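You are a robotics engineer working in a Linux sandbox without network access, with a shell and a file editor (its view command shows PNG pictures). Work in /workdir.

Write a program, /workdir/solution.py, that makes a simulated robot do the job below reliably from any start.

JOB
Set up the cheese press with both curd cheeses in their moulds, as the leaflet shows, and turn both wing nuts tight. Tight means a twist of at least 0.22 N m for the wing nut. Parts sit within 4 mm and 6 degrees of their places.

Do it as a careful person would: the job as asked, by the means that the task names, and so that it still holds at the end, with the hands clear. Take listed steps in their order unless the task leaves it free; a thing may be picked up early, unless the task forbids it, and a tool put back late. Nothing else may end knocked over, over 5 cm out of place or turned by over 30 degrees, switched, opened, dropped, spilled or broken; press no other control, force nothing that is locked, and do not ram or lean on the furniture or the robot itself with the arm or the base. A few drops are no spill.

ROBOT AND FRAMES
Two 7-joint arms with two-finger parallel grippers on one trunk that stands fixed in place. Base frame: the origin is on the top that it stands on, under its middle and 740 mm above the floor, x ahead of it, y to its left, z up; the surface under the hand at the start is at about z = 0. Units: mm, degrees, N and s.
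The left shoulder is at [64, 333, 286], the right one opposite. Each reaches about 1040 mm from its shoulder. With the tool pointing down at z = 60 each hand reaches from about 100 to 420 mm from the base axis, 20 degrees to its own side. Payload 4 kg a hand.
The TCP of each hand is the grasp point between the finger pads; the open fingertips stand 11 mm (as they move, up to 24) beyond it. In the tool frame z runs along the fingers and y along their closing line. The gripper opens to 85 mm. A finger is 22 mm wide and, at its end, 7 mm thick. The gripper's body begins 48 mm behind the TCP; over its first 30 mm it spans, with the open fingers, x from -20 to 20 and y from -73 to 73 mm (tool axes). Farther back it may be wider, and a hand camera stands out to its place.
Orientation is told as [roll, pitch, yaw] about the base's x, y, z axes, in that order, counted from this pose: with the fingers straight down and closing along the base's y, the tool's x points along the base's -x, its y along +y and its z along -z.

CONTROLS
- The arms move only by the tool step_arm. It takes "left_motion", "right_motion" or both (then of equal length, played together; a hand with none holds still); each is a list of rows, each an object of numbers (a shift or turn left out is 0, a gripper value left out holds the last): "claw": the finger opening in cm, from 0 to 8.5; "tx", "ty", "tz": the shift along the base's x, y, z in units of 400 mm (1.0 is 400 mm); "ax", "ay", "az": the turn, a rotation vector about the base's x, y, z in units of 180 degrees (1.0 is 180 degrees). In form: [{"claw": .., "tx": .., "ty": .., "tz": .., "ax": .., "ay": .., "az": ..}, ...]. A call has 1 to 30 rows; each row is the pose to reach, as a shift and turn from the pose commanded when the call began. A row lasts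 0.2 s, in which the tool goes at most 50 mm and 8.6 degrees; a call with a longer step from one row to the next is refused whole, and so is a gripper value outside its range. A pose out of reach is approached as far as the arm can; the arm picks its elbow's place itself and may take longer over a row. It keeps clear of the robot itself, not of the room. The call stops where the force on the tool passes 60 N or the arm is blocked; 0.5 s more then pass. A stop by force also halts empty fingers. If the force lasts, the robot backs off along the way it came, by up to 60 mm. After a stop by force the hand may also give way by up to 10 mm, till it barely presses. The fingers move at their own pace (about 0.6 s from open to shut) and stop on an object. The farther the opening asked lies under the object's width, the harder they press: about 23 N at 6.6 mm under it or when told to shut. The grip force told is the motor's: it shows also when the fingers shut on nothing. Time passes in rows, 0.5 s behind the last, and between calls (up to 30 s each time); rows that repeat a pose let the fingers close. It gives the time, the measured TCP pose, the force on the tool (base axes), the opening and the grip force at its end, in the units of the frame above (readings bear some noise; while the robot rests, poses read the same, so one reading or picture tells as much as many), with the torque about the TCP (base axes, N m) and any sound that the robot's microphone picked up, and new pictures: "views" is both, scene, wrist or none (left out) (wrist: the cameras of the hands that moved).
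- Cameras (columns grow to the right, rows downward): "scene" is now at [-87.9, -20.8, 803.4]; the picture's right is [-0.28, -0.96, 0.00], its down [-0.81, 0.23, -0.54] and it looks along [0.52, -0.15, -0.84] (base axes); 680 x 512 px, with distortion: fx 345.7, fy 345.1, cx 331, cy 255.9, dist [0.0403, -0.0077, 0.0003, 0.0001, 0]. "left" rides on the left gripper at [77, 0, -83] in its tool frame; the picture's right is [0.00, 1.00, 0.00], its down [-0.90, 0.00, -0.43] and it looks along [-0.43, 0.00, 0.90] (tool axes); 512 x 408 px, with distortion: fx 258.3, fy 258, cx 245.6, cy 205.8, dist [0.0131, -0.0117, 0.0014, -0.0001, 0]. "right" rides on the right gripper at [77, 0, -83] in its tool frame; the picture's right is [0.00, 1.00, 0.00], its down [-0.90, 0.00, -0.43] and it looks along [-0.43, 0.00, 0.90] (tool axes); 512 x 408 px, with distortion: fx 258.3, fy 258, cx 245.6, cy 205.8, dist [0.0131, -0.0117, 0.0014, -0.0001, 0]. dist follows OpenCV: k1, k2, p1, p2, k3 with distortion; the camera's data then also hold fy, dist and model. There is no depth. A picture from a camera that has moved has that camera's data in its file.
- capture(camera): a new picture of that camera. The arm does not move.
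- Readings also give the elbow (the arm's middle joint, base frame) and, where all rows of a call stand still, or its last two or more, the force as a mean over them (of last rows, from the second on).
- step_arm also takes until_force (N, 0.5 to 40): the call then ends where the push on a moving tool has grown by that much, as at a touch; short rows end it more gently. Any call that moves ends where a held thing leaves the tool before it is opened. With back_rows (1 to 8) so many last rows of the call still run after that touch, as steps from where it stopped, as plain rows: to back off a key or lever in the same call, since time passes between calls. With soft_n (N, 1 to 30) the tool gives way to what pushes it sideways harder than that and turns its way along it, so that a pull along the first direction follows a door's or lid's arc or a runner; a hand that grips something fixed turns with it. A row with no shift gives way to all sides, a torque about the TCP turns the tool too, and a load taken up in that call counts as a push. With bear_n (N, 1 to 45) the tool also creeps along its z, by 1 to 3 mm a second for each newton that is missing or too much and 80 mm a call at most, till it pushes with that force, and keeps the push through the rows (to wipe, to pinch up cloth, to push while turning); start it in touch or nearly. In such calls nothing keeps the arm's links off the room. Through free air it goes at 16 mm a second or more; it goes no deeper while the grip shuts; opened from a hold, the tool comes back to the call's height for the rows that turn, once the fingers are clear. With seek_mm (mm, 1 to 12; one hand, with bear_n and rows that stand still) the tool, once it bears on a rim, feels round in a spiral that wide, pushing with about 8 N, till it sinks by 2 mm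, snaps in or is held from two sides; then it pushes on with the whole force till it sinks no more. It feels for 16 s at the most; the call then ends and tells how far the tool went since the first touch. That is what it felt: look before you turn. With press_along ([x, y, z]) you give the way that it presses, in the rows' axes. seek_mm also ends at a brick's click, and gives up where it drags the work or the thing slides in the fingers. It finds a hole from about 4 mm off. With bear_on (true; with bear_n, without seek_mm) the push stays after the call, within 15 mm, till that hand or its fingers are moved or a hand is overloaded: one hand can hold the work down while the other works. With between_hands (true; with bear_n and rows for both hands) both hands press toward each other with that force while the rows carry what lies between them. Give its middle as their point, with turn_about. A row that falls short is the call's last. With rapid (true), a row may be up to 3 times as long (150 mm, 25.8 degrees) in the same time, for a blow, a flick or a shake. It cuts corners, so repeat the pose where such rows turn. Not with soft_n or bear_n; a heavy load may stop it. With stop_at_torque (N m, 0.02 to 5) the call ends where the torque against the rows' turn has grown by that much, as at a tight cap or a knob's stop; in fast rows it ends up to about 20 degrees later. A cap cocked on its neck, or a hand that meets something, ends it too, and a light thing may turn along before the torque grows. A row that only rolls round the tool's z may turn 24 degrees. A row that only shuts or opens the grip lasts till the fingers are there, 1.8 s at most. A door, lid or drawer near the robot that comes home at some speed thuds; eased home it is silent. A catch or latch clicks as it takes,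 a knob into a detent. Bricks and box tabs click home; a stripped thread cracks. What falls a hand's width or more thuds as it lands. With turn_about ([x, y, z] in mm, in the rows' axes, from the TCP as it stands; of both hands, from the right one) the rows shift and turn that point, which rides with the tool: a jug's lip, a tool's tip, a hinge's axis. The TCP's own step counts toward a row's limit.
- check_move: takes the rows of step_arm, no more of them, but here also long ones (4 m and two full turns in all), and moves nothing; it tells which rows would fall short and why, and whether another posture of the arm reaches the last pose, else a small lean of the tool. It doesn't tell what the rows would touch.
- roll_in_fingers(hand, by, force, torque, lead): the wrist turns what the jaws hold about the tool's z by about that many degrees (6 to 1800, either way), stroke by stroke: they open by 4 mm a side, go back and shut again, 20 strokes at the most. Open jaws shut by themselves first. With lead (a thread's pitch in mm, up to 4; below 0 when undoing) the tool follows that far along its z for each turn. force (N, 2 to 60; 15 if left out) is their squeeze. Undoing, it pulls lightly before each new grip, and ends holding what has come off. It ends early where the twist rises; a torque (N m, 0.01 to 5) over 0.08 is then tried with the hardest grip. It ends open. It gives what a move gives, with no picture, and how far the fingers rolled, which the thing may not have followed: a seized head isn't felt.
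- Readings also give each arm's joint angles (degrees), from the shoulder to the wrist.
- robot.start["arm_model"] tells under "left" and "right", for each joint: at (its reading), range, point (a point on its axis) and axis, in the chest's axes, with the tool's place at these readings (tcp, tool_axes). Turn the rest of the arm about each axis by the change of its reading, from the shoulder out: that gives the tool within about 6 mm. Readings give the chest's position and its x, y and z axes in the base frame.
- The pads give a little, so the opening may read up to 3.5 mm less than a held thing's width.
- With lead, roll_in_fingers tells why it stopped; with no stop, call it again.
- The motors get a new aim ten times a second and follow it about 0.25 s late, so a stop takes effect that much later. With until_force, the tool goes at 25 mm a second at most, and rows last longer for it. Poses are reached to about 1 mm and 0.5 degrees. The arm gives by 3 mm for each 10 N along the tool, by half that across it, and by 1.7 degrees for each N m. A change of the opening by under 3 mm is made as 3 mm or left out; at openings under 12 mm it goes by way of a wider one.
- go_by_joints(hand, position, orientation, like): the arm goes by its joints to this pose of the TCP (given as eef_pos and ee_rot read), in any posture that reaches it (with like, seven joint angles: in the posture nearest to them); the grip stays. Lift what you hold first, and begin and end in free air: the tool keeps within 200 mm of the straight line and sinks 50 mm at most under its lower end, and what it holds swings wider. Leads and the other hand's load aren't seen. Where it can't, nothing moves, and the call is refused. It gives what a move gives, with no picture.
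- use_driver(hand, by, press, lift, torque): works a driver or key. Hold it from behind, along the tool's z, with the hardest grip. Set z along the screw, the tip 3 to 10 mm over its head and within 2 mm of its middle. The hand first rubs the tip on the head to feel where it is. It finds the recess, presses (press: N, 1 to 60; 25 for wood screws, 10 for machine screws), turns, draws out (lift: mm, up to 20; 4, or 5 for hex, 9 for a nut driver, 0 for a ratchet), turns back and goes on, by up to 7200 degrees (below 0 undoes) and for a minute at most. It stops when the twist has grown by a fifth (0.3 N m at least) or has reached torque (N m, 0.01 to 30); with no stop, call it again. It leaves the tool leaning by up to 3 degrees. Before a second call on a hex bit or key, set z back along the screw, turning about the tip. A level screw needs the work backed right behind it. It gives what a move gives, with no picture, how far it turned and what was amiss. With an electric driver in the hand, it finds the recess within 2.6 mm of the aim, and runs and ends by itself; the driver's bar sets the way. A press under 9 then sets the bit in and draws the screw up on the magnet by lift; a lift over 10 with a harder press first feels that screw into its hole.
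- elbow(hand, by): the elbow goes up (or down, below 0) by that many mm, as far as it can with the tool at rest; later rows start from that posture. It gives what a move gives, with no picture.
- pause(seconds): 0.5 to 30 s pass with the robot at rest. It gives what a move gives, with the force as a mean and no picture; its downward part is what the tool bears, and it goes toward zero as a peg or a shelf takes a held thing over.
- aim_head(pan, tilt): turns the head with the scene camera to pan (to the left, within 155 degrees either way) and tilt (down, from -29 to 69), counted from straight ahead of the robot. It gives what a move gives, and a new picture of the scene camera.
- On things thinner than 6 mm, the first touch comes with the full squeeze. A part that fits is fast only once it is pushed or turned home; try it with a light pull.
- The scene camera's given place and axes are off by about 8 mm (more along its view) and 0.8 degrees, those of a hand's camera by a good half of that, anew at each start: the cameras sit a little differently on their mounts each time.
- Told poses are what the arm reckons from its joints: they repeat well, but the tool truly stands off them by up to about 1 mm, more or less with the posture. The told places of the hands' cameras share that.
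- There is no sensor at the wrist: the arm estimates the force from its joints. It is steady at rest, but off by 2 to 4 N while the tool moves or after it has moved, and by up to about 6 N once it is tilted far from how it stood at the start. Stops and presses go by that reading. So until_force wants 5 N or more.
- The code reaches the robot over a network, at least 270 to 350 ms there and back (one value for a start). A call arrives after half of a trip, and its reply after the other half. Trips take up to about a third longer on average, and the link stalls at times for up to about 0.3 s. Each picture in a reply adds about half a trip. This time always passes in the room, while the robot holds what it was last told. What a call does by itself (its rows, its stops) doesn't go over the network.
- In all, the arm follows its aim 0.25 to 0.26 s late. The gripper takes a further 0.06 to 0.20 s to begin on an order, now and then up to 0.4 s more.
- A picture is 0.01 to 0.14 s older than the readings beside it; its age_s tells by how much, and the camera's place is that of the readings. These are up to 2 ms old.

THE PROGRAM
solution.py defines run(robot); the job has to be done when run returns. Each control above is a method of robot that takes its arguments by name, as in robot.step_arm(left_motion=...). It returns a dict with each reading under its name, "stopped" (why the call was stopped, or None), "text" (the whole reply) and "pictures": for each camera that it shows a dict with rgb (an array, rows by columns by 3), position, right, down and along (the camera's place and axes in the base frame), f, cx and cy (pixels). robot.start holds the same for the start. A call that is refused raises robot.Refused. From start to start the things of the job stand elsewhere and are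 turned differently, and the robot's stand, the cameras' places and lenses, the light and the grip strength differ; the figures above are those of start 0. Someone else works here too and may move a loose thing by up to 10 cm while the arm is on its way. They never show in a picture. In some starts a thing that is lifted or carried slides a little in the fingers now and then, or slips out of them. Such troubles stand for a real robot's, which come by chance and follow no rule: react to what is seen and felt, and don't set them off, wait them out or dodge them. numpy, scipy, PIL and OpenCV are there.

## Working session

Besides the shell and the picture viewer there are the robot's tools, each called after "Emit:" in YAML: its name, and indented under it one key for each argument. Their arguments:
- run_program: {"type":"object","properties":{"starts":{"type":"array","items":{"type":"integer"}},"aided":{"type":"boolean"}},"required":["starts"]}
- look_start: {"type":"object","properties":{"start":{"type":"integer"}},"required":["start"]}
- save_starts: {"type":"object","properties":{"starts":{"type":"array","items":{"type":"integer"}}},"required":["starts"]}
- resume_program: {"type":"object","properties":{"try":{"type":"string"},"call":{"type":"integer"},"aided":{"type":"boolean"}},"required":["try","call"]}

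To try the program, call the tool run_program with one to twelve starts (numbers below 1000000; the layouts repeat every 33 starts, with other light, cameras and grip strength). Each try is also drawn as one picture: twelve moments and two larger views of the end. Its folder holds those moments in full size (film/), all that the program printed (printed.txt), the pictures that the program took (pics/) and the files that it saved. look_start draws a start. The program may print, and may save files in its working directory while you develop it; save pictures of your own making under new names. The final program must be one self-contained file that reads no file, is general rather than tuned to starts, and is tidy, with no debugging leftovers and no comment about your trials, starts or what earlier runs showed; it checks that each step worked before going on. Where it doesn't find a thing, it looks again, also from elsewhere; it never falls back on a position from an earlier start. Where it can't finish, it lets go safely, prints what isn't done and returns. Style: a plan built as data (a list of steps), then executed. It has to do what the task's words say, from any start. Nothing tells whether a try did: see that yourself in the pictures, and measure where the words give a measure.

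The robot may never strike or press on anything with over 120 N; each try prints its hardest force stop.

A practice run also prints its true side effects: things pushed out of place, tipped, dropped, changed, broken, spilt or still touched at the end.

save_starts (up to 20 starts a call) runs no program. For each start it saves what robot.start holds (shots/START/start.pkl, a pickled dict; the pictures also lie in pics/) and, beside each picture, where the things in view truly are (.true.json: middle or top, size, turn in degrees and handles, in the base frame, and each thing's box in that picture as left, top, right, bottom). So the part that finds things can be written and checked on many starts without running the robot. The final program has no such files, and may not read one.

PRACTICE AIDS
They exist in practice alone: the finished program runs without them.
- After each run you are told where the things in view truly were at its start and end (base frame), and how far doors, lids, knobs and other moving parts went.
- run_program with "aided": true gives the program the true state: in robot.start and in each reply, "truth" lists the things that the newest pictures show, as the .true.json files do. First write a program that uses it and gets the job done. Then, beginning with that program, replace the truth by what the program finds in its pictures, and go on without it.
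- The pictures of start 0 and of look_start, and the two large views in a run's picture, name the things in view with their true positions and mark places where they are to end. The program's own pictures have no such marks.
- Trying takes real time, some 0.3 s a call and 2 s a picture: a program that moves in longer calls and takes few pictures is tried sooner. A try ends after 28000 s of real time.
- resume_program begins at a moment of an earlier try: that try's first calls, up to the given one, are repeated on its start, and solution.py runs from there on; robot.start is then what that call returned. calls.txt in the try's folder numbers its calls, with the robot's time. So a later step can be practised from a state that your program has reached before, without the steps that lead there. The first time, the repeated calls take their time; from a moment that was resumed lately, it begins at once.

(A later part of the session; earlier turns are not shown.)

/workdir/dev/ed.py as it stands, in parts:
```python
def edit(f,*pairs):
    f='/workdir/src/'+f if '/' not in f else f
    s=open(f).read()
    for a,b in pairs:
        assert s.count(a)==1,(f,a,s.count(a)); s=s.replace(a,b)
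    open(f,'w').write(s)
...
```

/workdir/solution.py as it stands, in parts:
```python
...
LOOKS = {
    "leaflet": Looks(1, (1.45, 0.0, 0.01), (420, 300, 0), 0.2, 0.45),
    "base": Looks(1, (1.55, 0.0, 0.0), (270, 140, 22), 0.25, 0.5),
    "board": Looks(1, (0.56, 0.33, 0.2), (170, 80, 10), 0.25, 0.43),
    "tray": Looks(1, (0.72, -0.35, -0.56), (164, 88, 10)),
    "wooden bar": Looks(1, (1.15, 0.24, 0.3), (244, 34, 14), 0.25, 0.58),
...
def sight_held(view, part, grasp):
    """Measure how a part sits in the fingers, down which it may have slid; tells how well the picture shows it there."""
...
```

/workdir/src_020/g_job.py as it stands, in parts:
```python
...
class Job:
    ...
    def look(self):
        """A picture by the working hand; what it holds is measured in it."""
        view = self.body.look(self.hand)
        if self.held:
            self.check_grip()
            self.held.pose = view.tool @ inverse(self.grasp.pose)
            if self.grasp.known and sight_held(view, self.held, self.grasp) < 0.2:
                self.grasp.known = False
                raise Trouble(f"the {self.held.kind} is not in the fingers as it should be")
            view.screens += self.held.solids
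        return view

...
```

```bash
cd /workdir; sed -n 401,805p src/g_job.py
```

```text
    def base_in(self, view, reach):
        """How well and at what pose a camera that may sit a little off shows the bare base."""
        scene, options = self.scene, []
        for depth in (0, -9, 9, -18, 18):
            _, pose = fit(view, "base", [shift(*depth * view.pose[:3, 2]) @ scene.base.pose], scene.loose, reach)
            pose = refine(view, [Thing("base", pose)], scene.loose, (5, 5, 10, 1, 1, 1), reaches=(8, 6, 4, 3, 2)) @ pose
            options.append((Outline(view, Thing("base", pose), scene.loose).match(pose), pose))
        match, pose = max(options, key=first)
        if match < 0.5:
            self.seek_press()
            raise Trouble("the base is not where it was")
        scene.base.pose = flat(*pose[:2, 3], yaw_of(pose))
        return match, pose

    def look_at(self, points, weights, height):
        """Look at as much as can be of the weighted points; gives the picture and how much that is."""
        options = [(gain * (1 if hand == self.hand else 0.4), hand, lane) for hand in HANDS
                   for gain, lane in [self.planner.vantage(hand, points, weights, height)] if lane]
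        gain, hand, lane = max(options, key=first)
        trace("look at", hand, gain, weights.sum(), self.scene.missing(self.held))
        self.use(hand)
        self.travel(hand, lane.joints)
        return self.look(), gain

    def measure_leaflet(self):
        """The arms have to pass close by the leaflet, so it is measured better than the head's camera can."""
        leaflet = self.scene.loose_ones("leaflet")[0]
        rim = carry(leaflet.pose, EDGES["leaflet"][0][:, 0])
        for height in (300, 380):
            view, _ = self.look_at(rim, np.exp(-rim[:, 2] / 100), height)
            found = self.scene.sight(view, leaflet, 45)
            self.scene.set_leaflet(leaflet)
            self.survey(view)
            if found:
                return

    def attend(self, point):
        self.unseen = 0.02 + 4 * np.exp(-(length(self.scene.ground[:, :2] - point[:2]) / 130) ** 2)

    def look_round(self, heights):
        """Look at what has been seen least; once all is seen, begin again from another height."""
        if self.unseen.sum() < 8:
            self.unseen, self.rounds = np.ones_like(self.unseen), self.rounds + 1
        view, gain = self.look_at(self.scene.ground, self.unseen, heights[self.rounds % len(heights)])
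        self.survey(view)
        if gain < 2:
            self.unseen[:] = 0
        return view

    def explore(self, enough, looks):
        for _ in range(looks):
            if enough():
                return
            self.look_round((290, 220))

    def count_parts(self):
        self.explore(lambda: set(self.scene.missing()) <= {"board"}, 8)

    def seek(self, kind):
        """Look for a part, first round where one was lost; one that doesn't show standing upright is astray."""
        scene, near = self.scene, self.scene.lost.pop(kind, None)
        if near is not None:
            self.attend(near)
        self.explore(lambda: any(part.sure for part in scene.loose_ones(kind)), 3)
        self.explore(lambda: scene.loose_ones(kind), 7)
        if not scene.loose_ones(kind):
            scene.mislay(kind, scene.base.pose if near is None else shift(*near))

    def inspect(self, guess):
        """Look from two sides where the stray part may lie; tells whether it is there."""
        scene, views, last = self.scene, [], self.scene.stray
        scene.stray = guess
        try:
            for _ in range(2):
                options = [(cost + 2.5 * (hand != self.hand), hand, lane) for hand in HANDS
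                           for cost, lane in [self.planner.close_up(hand, guess, [view.eye for view in views])]]
                _, hand, lane = min(options, key=first)
                if lane is None:
                    return False
                self.use(hand)
                self.travel(hand, lane.joints)
                views.append(self.look())
            return scene.measure_stray(views)
        finally:
            if scene.stray is guess:
                scene.stray = last

    def find_stray(self):
        """Find the stray part: where it was left, in a seat that it was over, or from afar and then from close by."""
        scene, kind, near = self.scene, self.scene.stray.kind, self.scene.stray.pose
        if scene.stray in scene.things() and self.inspect(scene.stray):
            return
        scene.mislay(kind, near)
        if any(self.inspect(Thing(kind, seat, 0)) for seat in scene.free_seats(kind).values() if apart(seat, near) < 25):
            return
        self.attend(near[:3, 3])
        for _ in range(8):
            if any(self.inspect(guess) for guess in scene.guess_stray(self.look_round((230, 200)))):
                return
        scene.stray, scene.lost[kind] = None, near[:3, 3]
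        raise Trouble(f"no {kind} is to be found")

    def recover(self):
        """After trouble: go up, and set down a part that is not held as it should be."""
        body, hand = self.body, self.hand
        if self.held and not self.grips():
            self.scene.mislay(self.held.kind, body.pose(hand) @ inverse(self.grasp.pose))
            self.held = None
        if not self.held:
            self.rise(body.aim(hand)[2, 3] + 40)
            body.set_fingers(hand, WIDE_OPEN)
        self.rise(230)
        if self.held:
            self.grasp.troubles += 1
            if self.grasp.troubles > 1 or not self.grasp.known:
                self.set_down(self.planner.free_places(self.held, body.pose(hand)[:3, 3]))

    # -------------------------------------------------------------- picking and setting down

    def lower(self, *targets, step, seat, force=7):
        """Go down under guard till the hand is at the height of `seat` or blocked; tells how far above it ends."""
        body, hand = self.body, self.hand
        for _ in range(5):
            before = body.aim(hand)[2, 3]
            legs = [(target, stride) for target, stride in zip(targets, step) if target[2, 3] < before - 0.1]
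            stopped = legs and body.glide(hand, *map(first, legs), step=[stride for _, stride in legs], until_force=force)
            above = body.pose(hand)[2, 3] - seat[2, 3]
            trace("  lower", stopped and stopped[:60], above, body.force(hand))
            if self.held:
                self.check_grip()
            if not stopped or above < 2 or before - body.aim(hand)[2, 3] < 1:
                break
        return above

    def pick(self, plan):
        body, scene, hand, part, grasp = self.body, self.scene, plan.hand, plan.part, plan.grasp
        wanted, opening = plan.lane.tools[-1] @ inverse(grasp.pose), grasp.grip.width + grasp.grip.play

        def way():
            part.pose = facing(part.kind, part.pose, wanted)
            tools = way_down(part.pose @ grasp.pose)
            if not self.planner.lanes(hand, [tools], opening, part, least=0.5):
                raise Trouble(f"the {part.kind} has to be taken another way")
            return tools

        self.use(hand)
        self.travel(hand, plan.lane.joints)
        view = self.look()
        if not scene.sight(view, part, 12):
            scene.lose(part)
        self.survey(view)
        if part not in scene.loose:
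            raise Trouble(f"the {part.kind} is not where it was")
        body.glide(hand, way()[1], step=15, opening=opening)
        if not scene.sight(self.look(), part, 3, 0 if part.sure else 0.38):
            scene.lose(part)
            raise Trouble(f"the {part.kind} is not where it was")
        way()
        scene.loose.remove(part)
        self.take(part, grasp)
        self.look()

    def take(self, part, grasp):
        """From just over a part: go down beside it, grip it and lift it."""
        body, hand, grip = self.body, self.hand, grasp.grip
        top, over, goal = way_down(part.pose @ grasp.pose)
        self.scene.stray, self.grasp = part, replace(grasp, taken=grasp.pose)
        beside = self.lower(shift(z=20) @ goal, goal, step=(4, 4), seat=goal, force=8) < 3
        if beside:
            body.set_fingers(hand, grip.asked)
            trace("  closed", body.opening(hand), body.squeeze(hand))
        if not (beside and self.grips()):
            self.scene.refuted.append(replace(part))
            body.set_fingers(hand, grip.width + grip.play)
            raise Trouble(f"the fingers missed the {part.kind}")
        self.held, self.scene.stray, part.sure = part, None, True
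        body.glide(hand, over, top, step=(8, 20))

    def let_go(self):
        part, self.held = self.held, None
        self.body.set_fingers(self.hand, self.grasp.grip.width + 10)
        return part

    def set_down(self, places):
        """Set what the hand holds on the table, at the first of these places that it can reach."""
        body, hand, part = self.body, self.hand, self.held
        lane = next((lanes[0] for place in places for lanes in [self.planner.table_lanes(hand, part, place, self.grasp)]
                     if lanes), None)
        if lane is None:
            raise Trouble(f"there is no place for the {part.kind}")
        place = lane.tools[-1] @ inverse(self.grasp.pose)
        self.travel(hand, lane.joints)
        self.survey(self.look())
        if clearance(Thing(part.kind, place).skin[None], 0, solids_of(self.scene.things()))[0] < 10:
            raise Trouble(f"the place for the {part.kind} is taken")
        top, over, goal = way_down(place @ self.grasp.pose)
        body.glide(hand, over, step=15)
        self.lower(shift(z=4) @ goal, shift(z=-2) @ goal, step=(4, 1.2), seat=goal, force=6)
        self.let_go()
        if self.grasp.known:
            self.scene.loose.append(Thing(part.kind, place))
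        else:
            self.scene.stray = Thing(part.kind, place, 0)
        body.glide(hand, goal @ shift(z=-30), top, step=(8, 20))

    def draw_out(self, plan):
        body, hand = self.body, plan.hand
        _, over, touch, end, top = plan.lane.tools
        body.set_fingers(hand, 0)
        self.travel(hand, plan.lane.joints)
        body.glide(hand, over, step=8, until_force=12)
        self.lower(shift(z=-12) @ touch, step=(1.2,), seat=touch, force=6)
        self.scene.stray = Thing(plan.part.kind, plan.stop, 0)
        body.glide(hand, shift(*(end - touch)[:2, 3], -1.5) @ body.aim(hand), step=4, until_force=18)
        body.glide(hand, shift(z=(end - body.aim(hand))[2, 3]) @ body.aim(hand), top, step=(5, 15))
        body.set_fingers(hand, WIDE_OPEN)

    def retrieve(self):
        """Find the stray part, and stand it on the table unless it lies well as it is."""
        scene = self.scene
        self.find_stray()
        part, side = scene.stray, scene.adopt_stray()
        if side is not None and not scene.sight_seated(self.look(), scene.press[part.kind, side]):
            scene.refuted.append(part)
            scene.unseat(part.kind, side)
        elif scene.stray:
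            plan = self.planner.rescue(part) or self.planner.drag(part)
            if plan is None:
                raise Trouble(f"no hand can take the {part.kind} as it lies")
            trace("RESCUE", part.kind, plan.hand, plan.cost, plan.grasp.grip.width if plan.grasp else "DRAG", lean_of(plan.lane.tools[-1]), plan.grasp and lean_of(plan.grasp.landing), plan.stop[:2, 3])
            self.use(plan.hand)
            if plan.grasp is None:
                self.draw_out(plan)
                return
            self.travel(plan.hand, plan.lane.joints)
            self.body.glide(plan.hand, plan.lane.tools[1], step=15, opening=plan.grasp.grip.width + plan.grasp.grip.play)
            self.take(part, plan.grasp)
            self.set_down([plan.stop])

    def fetch(self, kind, side):
        """Take up a part so that it can go to its seat, by way of a stop if no one grasp does for both."""
        if not self.scene.stray:
            self.seek(kind)
        if self.scene.stray:
            self.retrieve()
            return
        parts, planner = self.scene.loose_ones(kind), self.planner
        plans = [plan for part in parts for plan in [planner.transfer(part, part.pose, side, self.hand)] if plan]
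        plans = plans or [plan for part in parts for plan in [planner.relay(part, side)] if plan]
        if not plans:
            for part in parts:
                self.scene.lose(part)
            raise Trouble(f"no hand can take the {kind} to the press")
        plan = min(plans, key=lambda plan: plan.cost)
        trace("FETCH", kind, side, plan.hand, plan.cost, plan.part.pose[:3, 3], lean_of(plan.grasp.pose), plan.grasp.grip.spot, plan.stop is not None)
        self.pick(plan)
        if plan.stop is not None:
            self.set_down([plan.stop])

    # -------------------------------------------------------------- building the press

    def seek_press(self):
        self.rise(330)
        self.scene.seek_press(self.look())

    def sight_press(self, host=None):
        view = self.look()
        if not self.scene.sight_press(view, host):
            self.seek_press()
            raise Trouble("the press is not where it was")
        return view

    def put(self, kind, side):
        """Set a part into its seat."""
        body, scene, seat = self.body, self.scene, SEATS[kind]
        for _ in range(6):
            if not self.held and (kind, side) not in scene.press:
                self.fetch(kind, side)
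        if (kind, side) in scene.press:
            return
        hand, lanes = self.hand, self.held and self.planner.seat_lanes(self.hand, kind, side, self.grasp)
        if not lanes:
            raise Trouble(f"the {kind} cannot be brought to its seat")
        top, look, entry, _ = lanes[0].tools
        spin = turn(z=yaw_of(inverse(scene.seat(kind, side)) @ entry @ inverse(self.grasp.pose)))

        def tool(height):
            return shift(z=height - seat.height) @ scene.seat(kind, side) @ spin @ self.grasp.pose

        self.travel(hand, lanes[0].joints)
        if seat.entry < POST_TOP:
            self.sight_press()
            body.glide(hand, tool(seat.entry + seat.look[2]), step=12)
        self.sight_press(scene.host(kind, side))
        for _ in range(3):
            planned = tool(seat.entry + 8)
            body.glide(hand, planned, step=10)
            self.sight_press()
            if np.abs(difference(planned, tool(seat.entry + 8))).max() < 1.5:
                break
        if kind == "cheese":
            goal = tool(seat.entry + 2 - self.grasp.grip.tips)
            above = self.lower(tool(seat.entry + 4), goal, step=(2, 1.5), seat=goal)
        else:
            heights = (seat.entry + 4, seat.entry - 5, seat.height + 4, seat.height - (1.5 if kind == "follower" else 3))
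            above = self.lower(*map(tool, heights), step=(2, 1.2, 5, 1.2), seat=tool(seat.height))
            if above > 3:
                body.play(hand, [body.aim(hand)] * 2, bear_n=7, seek_mm=3, press_along=[0, 0, -1])
                above = body.pose(hand)[2, 3] - tool(seat.height)[2, 3]
                trace("  felt", above, difference(tool(seat.height), body.pose(hand)), body.readings["text"][:400])
        if above > 3:
            body.glide(hand, tool(seat.entry + 10), step=6)
            self.grasp.known = False
            self.seek_press()
            raise Trouble(f"the {kind} jams {above:.0f} mm over its seat")
        part = scene.press[kind, side] = self.let_go()
        part.pose = scene.seat(kind, side) @ spin
        body.glide(hand, tool(seat.entry + 10), look, step=(10, 25))
        body.set_fingers(hand, WIDE_OPEN)
        seated = scene.sight_seated(self.look(), part)
        body.glide(hand, top, step=25)
        if not seated and not scene.sight_seated(self.look(), part):
            scene.unseat(kind, side)
            raise Trouble(f"the {kind} is not in its seat")

    # -------------------------------------------------------------- the wing nuts

    def sight_nut(self, side):
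        """Measure how a wing nut is turned and how far down its post it is."""
        view, nut = self.sight_press(), self.scene.press["wing nut", side]
        place, others = self.scene.seat("wing nut", side), self.scene.things(nut)
        poses = np.array([flat(*place[:2, 3], yaw, height) for yaw in range(0, 180, 3)
                          for height in np.arange(NUT_HOME - 3, NUT_HOME + 11, 0.7)]).reshape(12, -1, 4, 4)
        matches = np.array([Outline(view, Thing("wing nut", group[len(group) // 2]), others).match(group) for group in poses])
        pose = poses.reshape(-1, 4, 4)[matches.argmax()]
        pose = refine(view, [Thing("wing nut", pose)], others, (0.2, 0.5, 2, 0.01, 0.01, 3), flat(*pose[:2, 3], yaw_of(view.tool), pose[2, 3])) @ pose
        match = Outline(view, Thing("wing nut", pose), others).match(pose)
        trace("  nut", side, match, pose[:3, 3] - place[:3, 3], pose[2, 3], yaw_of(pose))
        if match < 0.25:
            raise Trouble("the wing nut is not on its post")
        nut.pose = pose
        return nut

    def screw(self, side, tight):
        """Turn a wing nut down its post by half turns: till it is just over the bar, or till it is tight."""
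        body, planner = self.body, self.planner
        options = [(lanes[0].cost + 0.6 * (hand != self.hand), hand, lanes[0]) for hand in HANDS
                   for lanes in [planner.nut_lanes(hand, side)] if lanes]
        if not options:
            raise Trouble("no hand can turn the wing nut")
        _, hand, lane = min(options, key=first)
        yaw = yaw_of(lane.tools[-1] @ turn(z=-STROKE[1]) @ DOWN)
        self.use(hand)
        self.travel(hand, lane.joints)
        nut = self.sight_nut(side)
        trace("SCREW", side, hand, lane.cost, lane.joints)
        roll, height = (yaw - yaw_of(nut.pose) - STROKE[0]) % 180 + STROKE[0], nut.pose[2, 3]
        body.glide(hand, planner.nut_tool(side, yaw, 200) @ turn(z=roll), opening=NUT_OPENING)
        idle, is_tight = [], False
        while not is_tight and height > NUT_HOME + (-4 if tight else 1.0):
            home = planner.nut_tool(side, yaw, max(NUT_HOME + 4, height + 2.5))
            if idle:
                roll = STROKE[0]
                rolls = np.r_[STROKE[1], np.linspace(STROKE[1], roll, 16), roll, roll]
                body.play(hand, [home @ turn(z=angle) for angle in rolls], [NUT_OPENING] * 18 + [0])
            else:
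                body.glide(hand, home @ turn(z=roll), step=8)
                body.set_fingers(hand, 0)
            if abs(body.opening(hand) - NUT_GRIP.width) > 3.5:
                body.set_fingers(hand, NUT_OPENING)
                raise Trouble("the fingers missed the wing nut")
            is_tight = self.turn_nut(home, roll, np.median(idle or [0]), pressed=len(idle) < 2 and height > NUT_HOME + 4)
            idle.append(body.twist(hand))
            height -= THREAD_PITCH * (STROKE[1] - max(roll, 0)) / 360
        if is_tight:
            body.glide(hand, body.aim(hand) @ turn(z=-15))
        body.set_fingers(hand, NUT_OPENING)
        body.glide(hand, shift(z=200 + tip_reach(NUT_GRIP.width) - body.aim(hand)[2, 3]) @ body.aim(hand), step=15)
        if self.sight_nut(side).pose[2, 3] > NUT_HOME + 3:
            raise Trouble("the wing nut has not come down to the bar")
        if tight and not is_tight:
            raise Trouble("the wing nut is not tight yet")

    def turn_nut(self, home, roll, idle, pressed):
        """One stroke, in small steps once the twist rises; tells whether the nut is tight."""
        body, hand, careful = self.body, self.hand, 0
        while roll < STROKE[1] - 1:
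            goal = roll + 3 if careful else STROKE[1]
            rolls = np.linspace(roll, goal, int((goal - roll) / 9) + 2)[1:]
            options = {"bear_n": 5} if pressed and not careful else {}
            stopped = body.play(hand, [home @ turn(z=angle) for angle in rolls], stop_at_torque=0.55, **options)
            roll = goal + (yaw_of(inverse(home @ turn(z=goal)) @ body.aim(hand)) - 10) % -360 + 10 if stopped else goal
            twist = body.twist(hand) - max(idle, 0)
            trace("  turn", stopped and stopped[:60], roll, body.twist(hand), body.opening(hand), body.pose(hand)[2, 3], body.force(hand), body.joints(hand)[[2, 6]])
            if twist > TIGHT:
                return True
            careful = 10 if stopped else max(careful - 1, 0)
        return False

    def stand_clear(self):
        """Leave whatever is held on the table, and take both hands away."""
        if self.held:
            self.set_down(self.planner.free_places(self.held, self.body.pose(self.hand)[:3, 3]))
        self.rest(self.hand)
        self.rest(other(self.hand))
```

```bash
cd /workdir/dev; python3 - <<'E'
from ed import edit
edit('g_job.py',("sight_held(view, self.held, self.grasp) < 0.2:","sight_held(view, self.held, self.grasp) < min(0.2, 0.45 * LOOKS[self.held.kind].match):"))
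E
grep -n "sight_held(view, self" ../src/g_job.py; python3 load.py; python3 -c "import ast;ast.parse(open('/workdir/solution.py').read())"; cat ed.py
```

```text
332:            if self.grasp.known and sight_held(view, self.held, self.grasp) < min(0.2, 0.45 * LOOKS[self.held.kind].match):
def edit(f,*pairs):
    f='/workdir/src/'+f if '/' not in f else f
    s=open(f).read()
    for a,b in pairs:
        assert s.count(a)==1,(f,a,s.count(a)); s=s.replace(a,b)
    open(f,'w').write(s)
def cut(f,a,b,new):
    f='/workdir/src/'+f if '/' not in f else f
    s=open(f).read(); assert s.count(a)==1,(a,s.count(a)); i=s.index(a); j=s.index(b,i+1) if b else len(s)
    open(f,'w').write(s[:i]+new+s[j:])
```

Emit:
run_program:
  starts: [110,111,112,113,114,115,116,117,118,119,120]

```text
start 110: the program ran to its end; ended at 1538 s after 647 calls; force stops 0; side effects: none; picture: runs/023_start110/film.png
truly, at the start (base frame, mm): cheese press base middle [293.0, 99.0, 80.0], turned -133.0 degrees; whey tray middle [459.0, 290.0, 9.0], turned -137.0 degrees; wooden press bar middle [-76.0, 75.0, 8.0], turned 31.0 degrees; red top bar middle [190.0, -277.0, 6.0], turned 121.0 degrees; cheese mould middle [209.0, 347.0, 24.0], turned -43.0 degrees; curd cheese middle [-36.0, -157.0, 17.0], turned 50.0 degrees; wooden follower middle [467.0, 428.0, 14.0], turned -127.0 degrees; press spring middle [101.0, 90.0, 12.0], turned 133.0 degrees; cheese mould middle [576.0, 257.0, 24.0], turned 178.0 degrees; curd cheese middle [93.0, -126.0, 27.0], turned 56.0 degrees; wooden follower middle [746.0, 199.0, 14.0], turned -48.0 degrees; press spring middle [-74.0, -220.0, 12.0], turned -42.0 degrees; wing nut middle [473.0, 179.0, 9.0], turned 176.0 degrees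; wing nut middle [592.0, 389.0, 9.0], turned -60.0 degrees; cheese press leaflet middle [579.0, -34.0, 133.0], turned -135.0 degrees; curd board middle [105.0, -60.0, 5.0], turned -134.0 degrees
truly, at the end (base frame, mm): cheese press base middle [293.0, 99.0, 80.0], turned -133.0 degrees; whey tray middle [295.0, 99.0, 33.0], turned 46.0 degrees; wooden press bar middle [294.0, 99.0, 102.0], turned 46.0 degrees; red top bar middle [294.0, 99.0, 140.0], turned -133.0 degrees; cheese mould middle [323.0, 128.0, 52.0], turned -85.0 degrees; wooden follower middle [269.0, 70.0, 80.0], turned 129.0 degrees; cheese mould middle [268.0, 69.0, 52.0], turned 120.0 degrees; wooden follower middle [322.0, 127.0, 80.0], turned -151.0 degrees; wing nut middle [223.0, 25.0, 154.0], turned 33.0 degrees; wing nut middle [364.0, 173.0, 155.0], turned 177.0 degrees
The press is set up and both wing nuts are tight.

start 111: the program ran to its end; ended at 1340 s after 480 calls; force stops 0; side effects: none; picture: runs/023_start111/film.png
truly, at the start (base frame, mm): cheese press base middle [342.0, -89.0, 80.0], turned -172.0 degrees; whey tray middle [430.0, 165.0, 9.0], turned -92.0 degrees; wooden press bar middle [484.0, -401.0, 8.0], turned -92.0 degrees; red top bar middle [555.0, -403.0, 6.0], turned 89.0 degrees; cheese mould middle [580.0, -76.0, 24.0], turned -139.0 degrees; curd cheese middle [705.0, -388.0, 17.0], turned 66.0 degrees; wooden follower middle [693.0, 281.0, 14.0], turned -133.0 degrees; press spring middle [271.0, -311.0, 12.0], turned -30.0 degrees; cheese mould middle [535.0, 180.0, 24.0], turned 104.0 degrees; curd cheese middle [491.0, -627.0, 17.0], turned 149.0 degrees; wooden follower middle [670.0, 179.0, 14.0], turned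 15.0 degrees; press spring middle [236.0, -427.0, 12.0], turned 176.0 degrees; wing nut middle [339.0, 390.0, 9.0], turned 118.0 degrees; wing nut middle [347.0, 190.0, 9.0], turned -84.0 degrees; curd board middle [400.0, -365.0, 5.0], turned -90.0 degrees; cheese press leaflet middle [750.0, -87.0, 133.0], turned -92.0 degrees
truly, at the end (base frame, mm): cheese press base middle [342.0, -89.0, 80.0], turned -172.0 degrees; whey tray middle [342.0, -89.0, 33.0], turned -172.0 degrees; wooden press bar middle [342.0, -89.0, 102.0], turned 7.0 degrees; red top bar middle [343.0, -88.0, 141.0], turned -173.0 degrees; cheese mould middle [382.0, -83.0, 52.0], turned -135.0 degrees; curd cheese middle [301.0, -96.0, 49.0], turned 76.0 degrees; wooden follower middle [382.0, -83.0, 80.0], turned -140.0 degrees; cheese mould middle [302.0, -95.0, 52.0], turned 53.0 degrees; wooden follower middle [303.0, -95.0, 80.0], turned -53.0 degrees; press spring middle [243.0, -102.0, 122.0], turned -72.0 degrees; wing nut middle [241.0, -102.0, 156.0], turned -21.0 degrees; wing nut middle [443.0, -75.0, 156.0], turned 99.0 degrees
set the second cheese in its place: the right arm was stopped: stopped in row 7 (right hand): the held thing left the tool; the commanded pose is now the measured one
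set the second spring in its place: the left arm was stopped: stopped in row 7 (left hand): the held thing left the tool; the commanded pose is now the measured one
set the second spring in its place: the left arm was stopped: stopped (left hand): the held thing left the tool; the commanded pose is now the measured one
The press is set up and both wing nuts are tight.

start 112: the program ran to its end; ended at 1244 s after 455 calls; force stops 0; side effects: none; picture: runs/023_start112/film.png
truly, at the start (base frame, mm): cheese press base middle [369.0, -129.0, 80.0], turned -44.0 degrees; whey tray middle [92.0, -134.0, 9.0], turned 150.0 degrees; wooden press bar middle [339.0, -337.0, 8.0], turned -27.0 degrees; red top bar middle [762.0, -188.0, 6.0], turned 3.0 degrees; cheese mould middle [487.0, -63.0, 24.0], turned 16.0 degrees; curd cheese middle [570.0, -239.0, 27.0], turned 2.0 degrees; wooden follower middle [53.0, 135.0, 14.0], turned 102.0 degrees; press spring middle [704.0, -512.0, 12.0], turned 39.0 degrees; cheese mould middle [174.0, 107.0, 24.0], turned 123.0 degrees; curd cheese middle [538.0, -549.0, 17.0], turned 15.0 degrees; wooden follower middle [248.0, 200.0, 14.0], turned 129.0 degrees; press spring middle [604.0, -478.0, 12.0], turned -171.0 degrees; wing nut middle [331.0, 97.0, 9.0], turned 69.0 degrees; wing nut middle [348.0, 251.0, 9.0], turned -147.0 degrees; cheese press leaflet middle [565.0, 105.0, 133.0], turned -42.0 degrees; curd board middle [598.0, -309.0, 5.0], turned -51.0 degrees
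truly, at the end (base frame, mm): cheese press base middle [369.0, -129.0, 80.0], turned -44.0 degrees; whey tray middle [369.0, -129.0, 33.0], turned 136.0 degrees; wooden press bar middle [369.0, -128.0, 102.0], turned -44.0 degrees; red top bar middle [370.0, -129.0, 140.0], turned -44.0 degrees; cheese mould middle [398.0, -158.0, 52.0], turned -12.0 degrees; wooden follower middle [342.0, -101.0, 80.0], turned 73.0 degrees; cheese mould middle [342.0, -101.0, 52.0], turned 49.0 degrees; wooden follower middle [398.0, -157.0, 80.0], turned 70.0 degrees; press spring middle [296.0, -59.0, 122.0], turned -48.0 degrees; wing nut middle [295.0, -58.0, 155.0], turned 47.0 degrees; wing nut middle [443.0, -199.0, 154.0], turned 16.0 degrees
look for the parts: the right arm may not go that way: it found no way there; nothing moved
The press is set up and both wing nuts are tight.

start 113: the program ran to its end; ended at 1284 s after 460 calls; force stops 0; side effects: none; picture: runs/023_start113/film.png
truly, at the start (base frame, mm): cheese press base middle [336.0, -103.0, 80.0], turned 42.0 degrees; whey tray middle [170.0, 120.0, 9.0], turned -48.0 degrees; wooden press bar middle [639.0, -223.0, 8.0], turned 140.0 degrees; red top bar middle [807.0, -154.0, 6.0], turned -40.0 degrees; cheese mould middle [394.0, 136.0, 24.0], turned -155.0 degrees; curd cheese middle [645.0, -382.0, 17.0], turned 148.0 degrees; wooden follower middle [109.0, 9.0, 14.0], turned -154.0 degrees; press spring middle [499.0, -430.0, 12.0], turned -178.0 degrees; cheese mould middle [-67.0, 134.0, 24.0], turned 20.0 degrees; curd cheese middle [382.0, -288.0, 17.0], turned 91.0 degrees; wooden follower middle [306.0, 321.0, 14.0], turned -119.0 degrees; press spring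 middle [745.0, -205.0, 12.0], turned 9.0 degrees; wing nut middle [266.0, 210.0, 9.0], turned -102.0 degrees; wing nut middle [543.0, 0.0, 9.0], turned -142.0 degrees; cheese press leaflet middle [577.0, 191.0, 133.0], turned -47.0 degrees; curd board middle [541.0, -258.0, 5.0], turned -45.0 degrees
truly, at the end (base frame, mm): cheese press base middle [336.0, -102.0, 80.0], turned 42.0 degrees; whey tray middle [336.0, -102.0, 33.0], turned -138.0 degrees; wooden press bar middle [337.0, -102.0, 102.0], turned 41.0 degrees; red top bar middle [337.0, -102.0, 139.0], turned -138.0 degrees; cheese mould middle [367.0, -76.0, 52.0], turned -159.0 degrees; wooden follower middle [307.0, -129.0, 80.0], turned 173.0 degrees; cheese mould middle [306.0, -130.0, 52.0], turned -10.0 degrees; wooden follower middle [367.0, -75.0, 80.0], turned 148.0 degrees; wing nut middle [412.0, -35.0, 154.0], turned -108.0 degrees; wing nut middle [259.0, -170.0, 154.0], turned 40.0 degrees
set the second spring in its place: the right arm was stopped: stopped in row 7 (right hand): the held thing left the tool; the commanded pose is now the measured one
The press is set up and both wing nuts are tight.

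start 114: the program ran to its end; ended at 1193 s after 466 calls; force stops 0; side effects: none; picture: runs/023_start114/film.png
truly, at the start (base frame, mm): cheese press base middle [360.0, -79.0, 80.0], turned -170.0 degrees; whey tray middle [395.0, 138.0, 9.0], turned -91.0 degrees; wooden press bar middle [484.0, -402.0, 8.0], turned -92.0 degrees; red top bar middle [554.0, -434.0, 6.0], turned -87.0 degrees; cheese mould middle [541.0, 152.0, 24.0], turned 171.0 degrees; curd cheese middle [664.0, -494.0, 17.0], turned 59.0 degrees; wooden follower middle [416.0, 344.0, 14.0], turned -105.0 degrees; press spring middle [547.0, -247.0, 12.0], turned -169.0 degrees; cheese mould middle [202.0, 75.0, 24.0], turned 44.0 degrees; curd cheese middle [257.0, -237.0, 17.0], turned 90.0 degrees; wooden follower middle [593.0, 238.0, 14.0], turned -51.0 degrees; press spring middle [610.0, -369.0, 12.0], turned -167.0 degrees; wing nut middle [575.0, -111.0, 9.0], turned 108.0 degrees; wing nut middle [304.0, 86.0, 9.0], turned 60.0 degrees; curd board middle [400.0, -365.0, 5.0], turned -90.0 degrees; cheese press leaflet middle [746.0, -59.0, 133.0], turned -89.0 degrees
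truly, at the end (base frame, mm): cheese press base middle [360.0, -79.0, 80.0], turned -171.0 degrees; whey tray middle [360.0, -79.0, 33.0], turned 9.0 degrees; wooden press bar middle [360.0, -79.0, 102.0], turned 9.0 degrees; red top bar middle [360.0, -80.0, 140.0], turned 9.0 degrees; cheese mould middle [400.0, -73.0, 52.0], turned 150.0 degrees; curd cheese middle [399.0, -74.0, 49.0], turned 127.0 degrees; wooden follower middle [321.0, -85.0, 80.0], turned -127.0 degrees; cheese mould middle [320.0, -85.0, 52.0], turned 54.0 degrees; wooden follower middle [400.0, -73.0, 80.0], turned -118.0 degrees; wing nut middle [461.0, -62.0, 156.0], turned -51.0 degrees; wing nut middle [260.0, -96.0, 154.0], turned -114.0 degrees
set the first mould in its place: the mould is not where it was
The press is set up and both wing nuts are tight.

start 115: the program ran to its end; ended at 121 s after 27 calls; force stops 0; side effects: none; picture: runs/023_start115/film.png
truly, at the start (base frame, mm): cheese press base middle [498.0, -111.0, 80.0], turned 150.0 degrees; whey tray middle [234.0, -11.0, 9.0], turned 2.0 degrees; wooden press bar middle [889.0, 83.0, 8.0], turned -175.0 degrees; red top bar middle [913.0, 163.0, 6.0], turned 178.0 degrees; cheese mould middle [37.0, 161.0, 24.0], turned -12.0 degrees; curd cheese middle [806.0, -125.0, 17.0], turned -116.0 degrees; wooden follower middle [230.0, 98.0, 14.0], turned 31.0 degrees; press spring middle [686.0, -136.0, 12.0], turned 124.0 degrees; cheese mould middle [208.0, 280.0, 24.0], turned -84.0 degrees; curd cheese middle [628.0, 136.0, 17.0], turned -16.0 degrees; wooden follower middle [430.0, 161.0, 14.0], turned -55.0 degrees; press spring middle [597.0, 66.0, 12.0], turned -109.0 degrees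; wing nut middle [294.0, 275.0, 9.0], turned -46.0 degrees; wing nut middle [275.0, -122.0, 9.0], turned 101.0 degrees; cheese press leaflet middle [601.0, 332.0, 133.0], turned -2.0 degrees; curd board middle [765.0, 0.0, 5.0], turned 0.0 degrees
truly, at the end (base frame, mm): cheese press base middle [498.0, -111.0, 80.0], turned 150.0 degrees; whey tray middle [234.0, -11.0, 9.0], turned 2.0 degrees; wooden press bar middle [889.0, 83.0, 8.0], turned -175.0 degrees; red top bar middle [913.0, 163.0, 6.0], turned 178.0 degrees; cheese mould middle [37.0, 161.0, 24.0], turned -12.0 degrees; curd cheese middle [806.0, -125.0, 17.0], turned -116.0 degrees; wooden follower middle [230.0, 98.0, 14.0], turned 31.0 degrees; press spring middle [686.0, -136.0, 12.0], turned 124.0 degrees; cheese mould middle [208.0, 280.0, 24.0], turned -84.0 degrees; curd cheese middle [628.0, 136.0, 17.0], turned -16.0 degrees; wooden follower middle [430.0, 161.0, 14.0], turned -55.0 degrees; press spring middle [597.0, 66.0, 12.0], turned -109.0 degrees; wing nut middle [294.0, 275.0, 9.0], turned -46.0 degrees; wing nut middle [275.0, -122.0, 9.0], turned 101.0 degrees
measure the camera of the right hand: the left arm has no clear way
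measure the camera of the right hand: the left arm has no clear way
measure the camera of the right hand: the left arm has no clear way
measure the camera of the right hand: the left arm has no clear way
stand clear: the left arm has no clear way
stand clear: the left arm has no clear way
stand clear: the left arm has no clear way
stand clear: the left arm has no clear way
Not done: measure the camera of the right hand; measure the leaflet; look for the parts; set the tray in its place; set the first mould in its place; set the second mould in its place; set the first cheese in its place; set the second cheese in its place; set the first follower in its place; set the second follower in its place; set the wooden bar in its place; set the first spring in its place; set the second spring in its place; set the red bar in its place; set the first wing nut in its place; set the second wing nut in its place; turn the first wing nut down to the bar; turn the second wing nut tight; turn the first wing nut tight; try the second wing nut again

start 116: the program ran to its end; ended at 1198 s after 427 calls; force stops 0; side effects: none; picture: runs/023_start116/film.png
truly, at the start (base frame, mm): cheese press base middle [399.0, -144.0, 80.0], turned -90.0 degrees; whey tray middle [374.0, 103.0, 9.0], turned -4.0 degrees; wooden press bar middle [548.0, -482.0, 8.0], turned -77.0 degrees; red top bar middle [519.0, -216.0, 6.0], turned -84.0 degrees; cheese mould middle [349.0, 331.0, 24.0], turned -4.0 degrees; curd cheese middle [253.0, -573.0, 17.0], turned -101.0 degrees; wooden follower middle [534.0, 169.0, 14.0], turned -100.0 degrees; cheese mould middle [559.0, 276.0, 24.0], turned -38.0 degrees; curd cheese middle [286.0, -378.0, 27.0], turned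 173.0 degrees; wooden follower middle [354.0, 231.0, 14.0], turned 68.0 degrees; press spring middle [207.0, -154.0, 12.0], turned 8.0 degrees; wing nut middle [193.0, 203.0, 9.0], turned -172.0 degrees; wing nut middle [495.0, 23.0, 9.0], turned -9.0 degrees; cheese press leaflet middle [664.0, -95.0, 133.0], turned -92.0 degrees; curd board middle [269.0, -432.0, 5.0], turned -83.0 degrees
truly, at the end (base frame, mm): cheese press base middle [399.0, -144.0, 80.0], turned -89.0 degrees; whey tray middle [400.0, -144.0, 33.0], turned -89.0 degrees; wooden press bar middle [399.0, -143.0, 102.0], turned -89.0 degrees; red top bar middle [399.0, -143.0, 140.0], turned -89.0 degrees; cheese mould middle [400.0, -185.0, 52.0], turned -92.0 degrees; wooden follower middle [401.0, -184.0, 80.0], turned -115.0 degrees; cheese mould middle [400.0, -105.0, 52.0], turned -67.0 degrees; wooden follower middle [401.0, -105.0, 80.0], turned 24.0 degrees; press spring middle [400.0, -244.0, 121.0], turned 72.0 degrees; wing nut middle [398.0, -42.0, 155.0], turned -175.0 degrees; wing nut middle [400.0, -246.0, 154.0], turned -173.0 degrees; curd board middle [269.0, -432.0, 5.0], turned -83.0 degrees
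set the first follower in its place: the follower is not where it was
The press is set up and both wing nuts are tight.

start 117: the program ran to its end; ended at 1267 s after 456 calls; force stops 0; side effects: none; picture: runs/023_start117/film.png
truly, at the start (base frame, mm): cheese press base middle [462.0, -14.0, 80.0], turned 82.0 degrees; whey tray middle [422.0, 266.0, 9.0], turned -88.0 degrees; wooden press bar middle [238.0, -18.0, 8.0], turned 98.0 degrees; red top bar middle [567.0, -431.0, 6.0], turned 65.0 degrees; cheese mould middle [532.0, 451.0, 24.0], turned 80.0 degrees; curd cheese middle [522.0, -219.0, 17.0], turned 107.0 degrees; wooden follower middle [224.0, 357.0, 14.0], turned 93.0 degrees; press spring middle [347.0, -386.0, 12.0], turned -176.0 degrees; cheese mould middle [254.0, 199.0, 24.0], turned -122.0 degrees; curd cheese middle [428.0, -329.0, 27.0], turned 158.0 degrees; wooden follower middle [563.0, 235.0, 14.0], turned -9.0 degrees; press spring middle [330.0, -151.0, 12.0], turned -20.0 degrees; wing nut middle [329.0, 468.0, 9.0], turned 39.0 degrees; wing nut middle [709.0, 273.0, 9.0], turned 171.0 degrees; curd board middle [400.0, -265.0, 5.0], turned -90.0 degrees; cheese press leaflet middle [708.0, -34.0, 133.0], turned -97.0 degrees
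truly, at the end (base frame, mm): cheese press base middle [463.0, -14.0, 80.0], turned 82.0 degrees; whey tray middle [463.0, -15.0, 33.0], turned -98.0 degrees; wooden press bar middle [462.0, -15.0, 102.0], turned 82.0 degrees; red top bar middle [463.0, -15.0, 139.0], turned 82.0 degrees; cheese mould middle [459.0, -54.0, 52.0], turned 41.0 degrees; wooden follower middle [459.0, -55.0, 80.0], turned 84.0 degrees; press spring middle [449.0, -114.0, 122.0], turned -170.0 degrees; cheese mould middle [468.0, 24.0, 52.0], turned -130.0 degrees; wooden follower middle [469.0, 24.0, 80.0], turned -47.0 degrees; wing nut middle [449.0, -115.0, 155.0], turned -103.0 degrees; wing nut middle [477.0, 87.0, 154.0], turned -18.0 degrees
The press is set up and both wing nuts are tight.

start 118: the program ran to its end; ended at 1087 s after 391 calls; force stops 0; side effects: none; picture: runs/023_start118/film.png
truly, at the start (base frame, mm): cheese press base middle [240.0, -70.0, 80.0], turned 180.0 degrees; whey tray middle [328.0, 148.0, 9.0], turned 86.0 degrees; wooden press bar middle [425.0, -290.0, 8.0], turned 95.0 degrees; red top bar middle [496.0, -391.0, 6.0], turned -87.0 degrees; cheese mould middle [232.0, 300.0, 24.0], turned 38.0 degrees; curd cheese middle [448.0, 4.0, 17.0], turned -176.0 degrees; wooden follower middle [462.0, 365.0, 14.0], turned -17.0 degrees; press spring middle [482.0, -83.0, 12.0], turned -145.0 degrees; cheese mould middle [452.0, 269.0, 24.0], turned 97.0 degrees; curd cheese middle [241.0, -446.0, 17.0], turned -86.0 degrees; wooden follower middle [322.0, 437.0, 14.0], turned 169.0 degrees; press spring middle [501.0, -145.0, 12.0], turned 153.0 degrees; wing nut middle [506.0, -17.0, 9.0], turned -85.0 degrees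; wing nut middle [177.0, 129.0, 9.0], turned 76.0 degrees; cheese press leaflet middle [648.0, -96.0, 133.0], turned -91.0 degrees; curd board middle [300.0, -265.0, 5.0], turned -90.0 degrees
truly, at the end (base frame, mm): cheese press base middle [240.0, -71.0, 80.0], turned 180.0 degrees; whey tray middle [239.0, -71.0, 33.0], turned -1.0 degrees; wooden press bar middle [240.0, -71.0, 102.0], turned 0.0 degrees; red top bar middle [240.0, -71.0, 140.0], turned -1.0 degrees; cheese mould middle [199.0, -70.0, 52.0], turned -23.0 degrees; wooden follower middle [279.0, -73.0, 80.0], turned -123.0 degrees; press spring middle [341.0, -71.0, 122.0], turned -158.0 degrees; cheese mould middle [279.0, -72.0, 52.0], turned 36.0 degrees; wooden follower middle [200.0, -70.0, 80.0], turned 19.0 degrees; press spring middle [140.0, -70.0, 121.0], turned 126.0 degrees; wing nut middle [138.0, -70.0, 154.0], turned -64.0 degrees; wing nut middle [342.0, -71.0, 155.0], turned 136.0 degrees
The press is set up and both wing nuts are tight.

start 119: the program ran to its end; ended at 1132 s after 419 calls; force stops 0; side effects: none; picture: runs/023_start119/film.png
truly, at the start (base frame, mm): cheese press base middle [369.0, -111.0, 80.0], turned 50.0 degrees; whey tray middle [346.0, 146.0, 9.0], turned 171.0 degrees; wooden press bar middle [495.0, -400.0, 8.0], turned -90.0 degrees; red top bar middle [573.0, -208.0, 6.0], turned 76.0 degrees; cheese mould middle [566.0, 60.0, 24.0], turned -123.0 degrees; curd cheese middle [311.0, -379.0, 23.0], turned -61.0 degrees; wooden follower middle [459.0, 272.0, 14.0], turned 107.0 degrees; press spring middle [551.0, -376.0, 12.0], turned 46.0 degrees; cheese mould middle [591.0, 223.0, 24.0], turned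 79.0 degrees; curd cheese middle [391.0, -544.0, 17.0], turned -115.0 degrees; wooden follower middle [647.0, 345.0, 14.0], turned 150.0 degrees; press spring middle [572.0, -603.0, 12.0], turned 175.0 degrees; wing nut middle [465.0, 370.0, 9.0], turned 61.0 degrees; wing nut middle [211.0, 140.0, 9.0], turned -71.0 degrees; curd board middle [374.0, -390.0, 5.0], turned -128.0 degrees; cheese press leaflet middle [736.0, -97.0, 133.0], turned -88.0 degrees
truly, at the end (base frame, mm): cheese press base middle [369.0, -110.0, 80.0], turned 50.0 degrees; whey tray middle [369.0, -111.0, 33.0], turned -130.0 degrees; wooden press bar middle [369.0, -109.0, 102.0], turned 50.0 degrees; red top bar middle [370.0, -110.0, 140.0], turned 50.0 degrees; cheese mould middle [396.0, -80.0, 52.0], turned -164.0 degrees; wooden follower middle [344.0, -140.0, 80.0], turned 101.0 degrees; cheese mould middle [343.0, -140.0, 52.0], turned 25.0 degrees; wooden follower middle [396.0, -80.0, 80.0], turned 49.0 degrees; wing nut middle [304.0, -189.0, 155.0], turned -118.0 degrees; wing nut middle [435.0, -32.0, 154.0], turned -135.0 degrees
set the second follower in its place: the follower is not where it was
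The press is set up and both wing nuts are tight.

start 120: the program ran to its end; ended at 1217 s after 448 calls; force stops 0; side effects: none; picture: runs/023_start120/film.png
truly, at the start (base frame, mm): cheese press base middle [375.0, -136.0, 80.0], turned 175.0 degrees; whey tray middle [298.0, 205.0, 9.0], turned 0.0 degrees; wooden press bar middle [295.0, -366.0, 8.0], turned -106.0 degrees; red top bar middle [545.0, -393.0, 6.0], turned -101.0 degrees; cheese mould middle [469.0, 156.0, 24.0], turned -78.0 degrees; curd cheese middle [415.0, -432.0, 27.0], turned -49.0 degrees; wooden follower middle [560.0, 297.0, 14.0], turned 137.0 degrees; press spring middle [445.0, -497.0, 12.0], turned 135.0 degrees; cheese mould middle [558.0, 20.0, 24.0], turned 152.0 degrees; curd cheese middle [649.0, -434.0, 17.0], turned -167.0 degrees; wooden follower middle [405.0, 19.0, 14.0], turned 147.0 degrees; press spring middle [401.0, -526.0, 12.0], turned 73.0 degrees; wing nut middle [468.0, 264.0, 9.0], turned -84.0 degrees; wing nut middle [543.0, 181.0, 9.0], turned 139.0 degrees; cheese press leaflet middle [749.0, -74.0, 133.0], turned -90.0 degrees; curd board middle [400.0, -365.0, 5.0], turned -90.0 degrees
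truly, at the end (base frame, mm): cheese press base middle [375.0, -136.0, 80.0], turned 174.0 degrees; whey tray middle [374.0, -136.0, 33.0], turned -6.0 degrees; wooden press bar middle [375.0, -136.0, 102.0], turned -6.0 degrees; red top bar middle [375.0, -136.0, 139.0], turned -6.0 degrees; cheese mould middle [415.0, -140.0, 52.0], turned -129.0 degrees; wooden follower middle [415.0, -142.0, 80.0], turned 41.0 degrees; press spring middle [475.0, -146.0, 122.0], turned -141.0 degrees; cheese mould middle [336.0, -132.0, 52.0], turned 131.0 degrees; wooden follower middle [336.0, -133.0, 80.0], turned 141.0 degrees; press spring middle [275.0, -124.0, 122.0], turned 93.0 degrees; wing nut middle [476.0, -146.0, 154.0], turned 106.0 degrees; wing nut middle [273.0, -126.0, 154.0], turned 93.0 degrees
set the tray in its place: the tray is not where it was
The press is set up and both wing nuts are tight.
```

```bash
cd /workdir/runs; cat 023_start115/trace.txt | grep -v candidate | head -70; ls 023_start115 023_start115/*/ | head -60
```

```text
0 STEP find the press call 0
0 STEP measure the camera of the left hand call 1
9   swing right 3.62 5.28 [-47. -14.  17.   9.  -6.   4.   0.] miss [ 1.  0.  1. -0. -0.  0.  0.] 0.38
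12   swing right 3.00 0.00 [-44. -15.  18.  10.  -6.   3.  -0.] miss [ 5. -0.  4.  0.  0. -0. -0.] 0.48
17   swing left 4.42 0.28 [ 78.  18.  56. -21. -17.  -8. -32.] miss [-1.  0. -3. -0.  2. -0. -1.] 1.00
17 picture 0 call 5
24   swing left 4.61 2.69 [  2. -10.   2.   8.  -1. -13. -60.] miss [-0. -0. -1. -0.  0.  0. -0.] 0.56
24 picture 1 call 7
33   swing left 6.03 3.27 [  1.  24.   2. -37.  -2.  28. -90.] miss [ 0. -0.  1.  0. -1. -0.  1.] 0.40
33 picture 2 call 9
43   swing left 6.48 2.92 [ -2. -14.   0.  17.   0.  -3. -98.] miss [ 0. -0.  1.  0. -1. -0.  1.] 0.64
43 picture 3 call 11
43 calibrated left [ 4.56  1.19  9.    0.02 -0.   -0.19] [0.82 0.86 0.83 0.83] [0.87 0.86 0.83 0.84]
43   sight spring 0.54 [-2.06 -1.86 -0.  ] 0.00
43 STEP measure the camera of the right hand call 11
43 TROUBLE measure the camera of the right hand the left arm has no clear way
77 TROUBLE measure the camera of the right hand the left arm has no clear way
89 TROUBLE measure the camera of the right hand the left arm has no clear way
98 TROUBLE measure the camera of the right hand the left arm has no clear way
98 STEP stand clear call 20
98 TROUBLE stand clear the left arm has no clear way
107 TEXT 21 left hand out of reach, approached as far as the arm can: row 1 (row 1: joint 6 at its end (1 is at the shoulder); short by 7.0 mm and 0.0 degrees)
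110 TROUBLE stand clear the left arm has no clear way
115 TROUBLE stand clear the left arm has no clear way
121 TROUBLE stand clear the left arm has no clear way
023_start115:
calls.txt
film
film.png
log.pkl
pics
printed.txt
solution.py
start.pkl
trace.txt

023_start115/film/:
00_0s.png
01_0s.png
02_9s.png
03_24s.png
04_33s.png
05_43s.png
06_74s.png
07_86s.png
08_96s.png
09_114s.png
10_121s.png
11_121s.png

023_start115/pics/:
000_left.json
000_left.png
000_right.json
000_right.png
000_scene.json
000_scene.png
001_scene.json
001_scene.png
007_left.json
007_left.png
010_left.json
010_left.png
013_left.json
013_left.png
016_left.json
016_left.png
```

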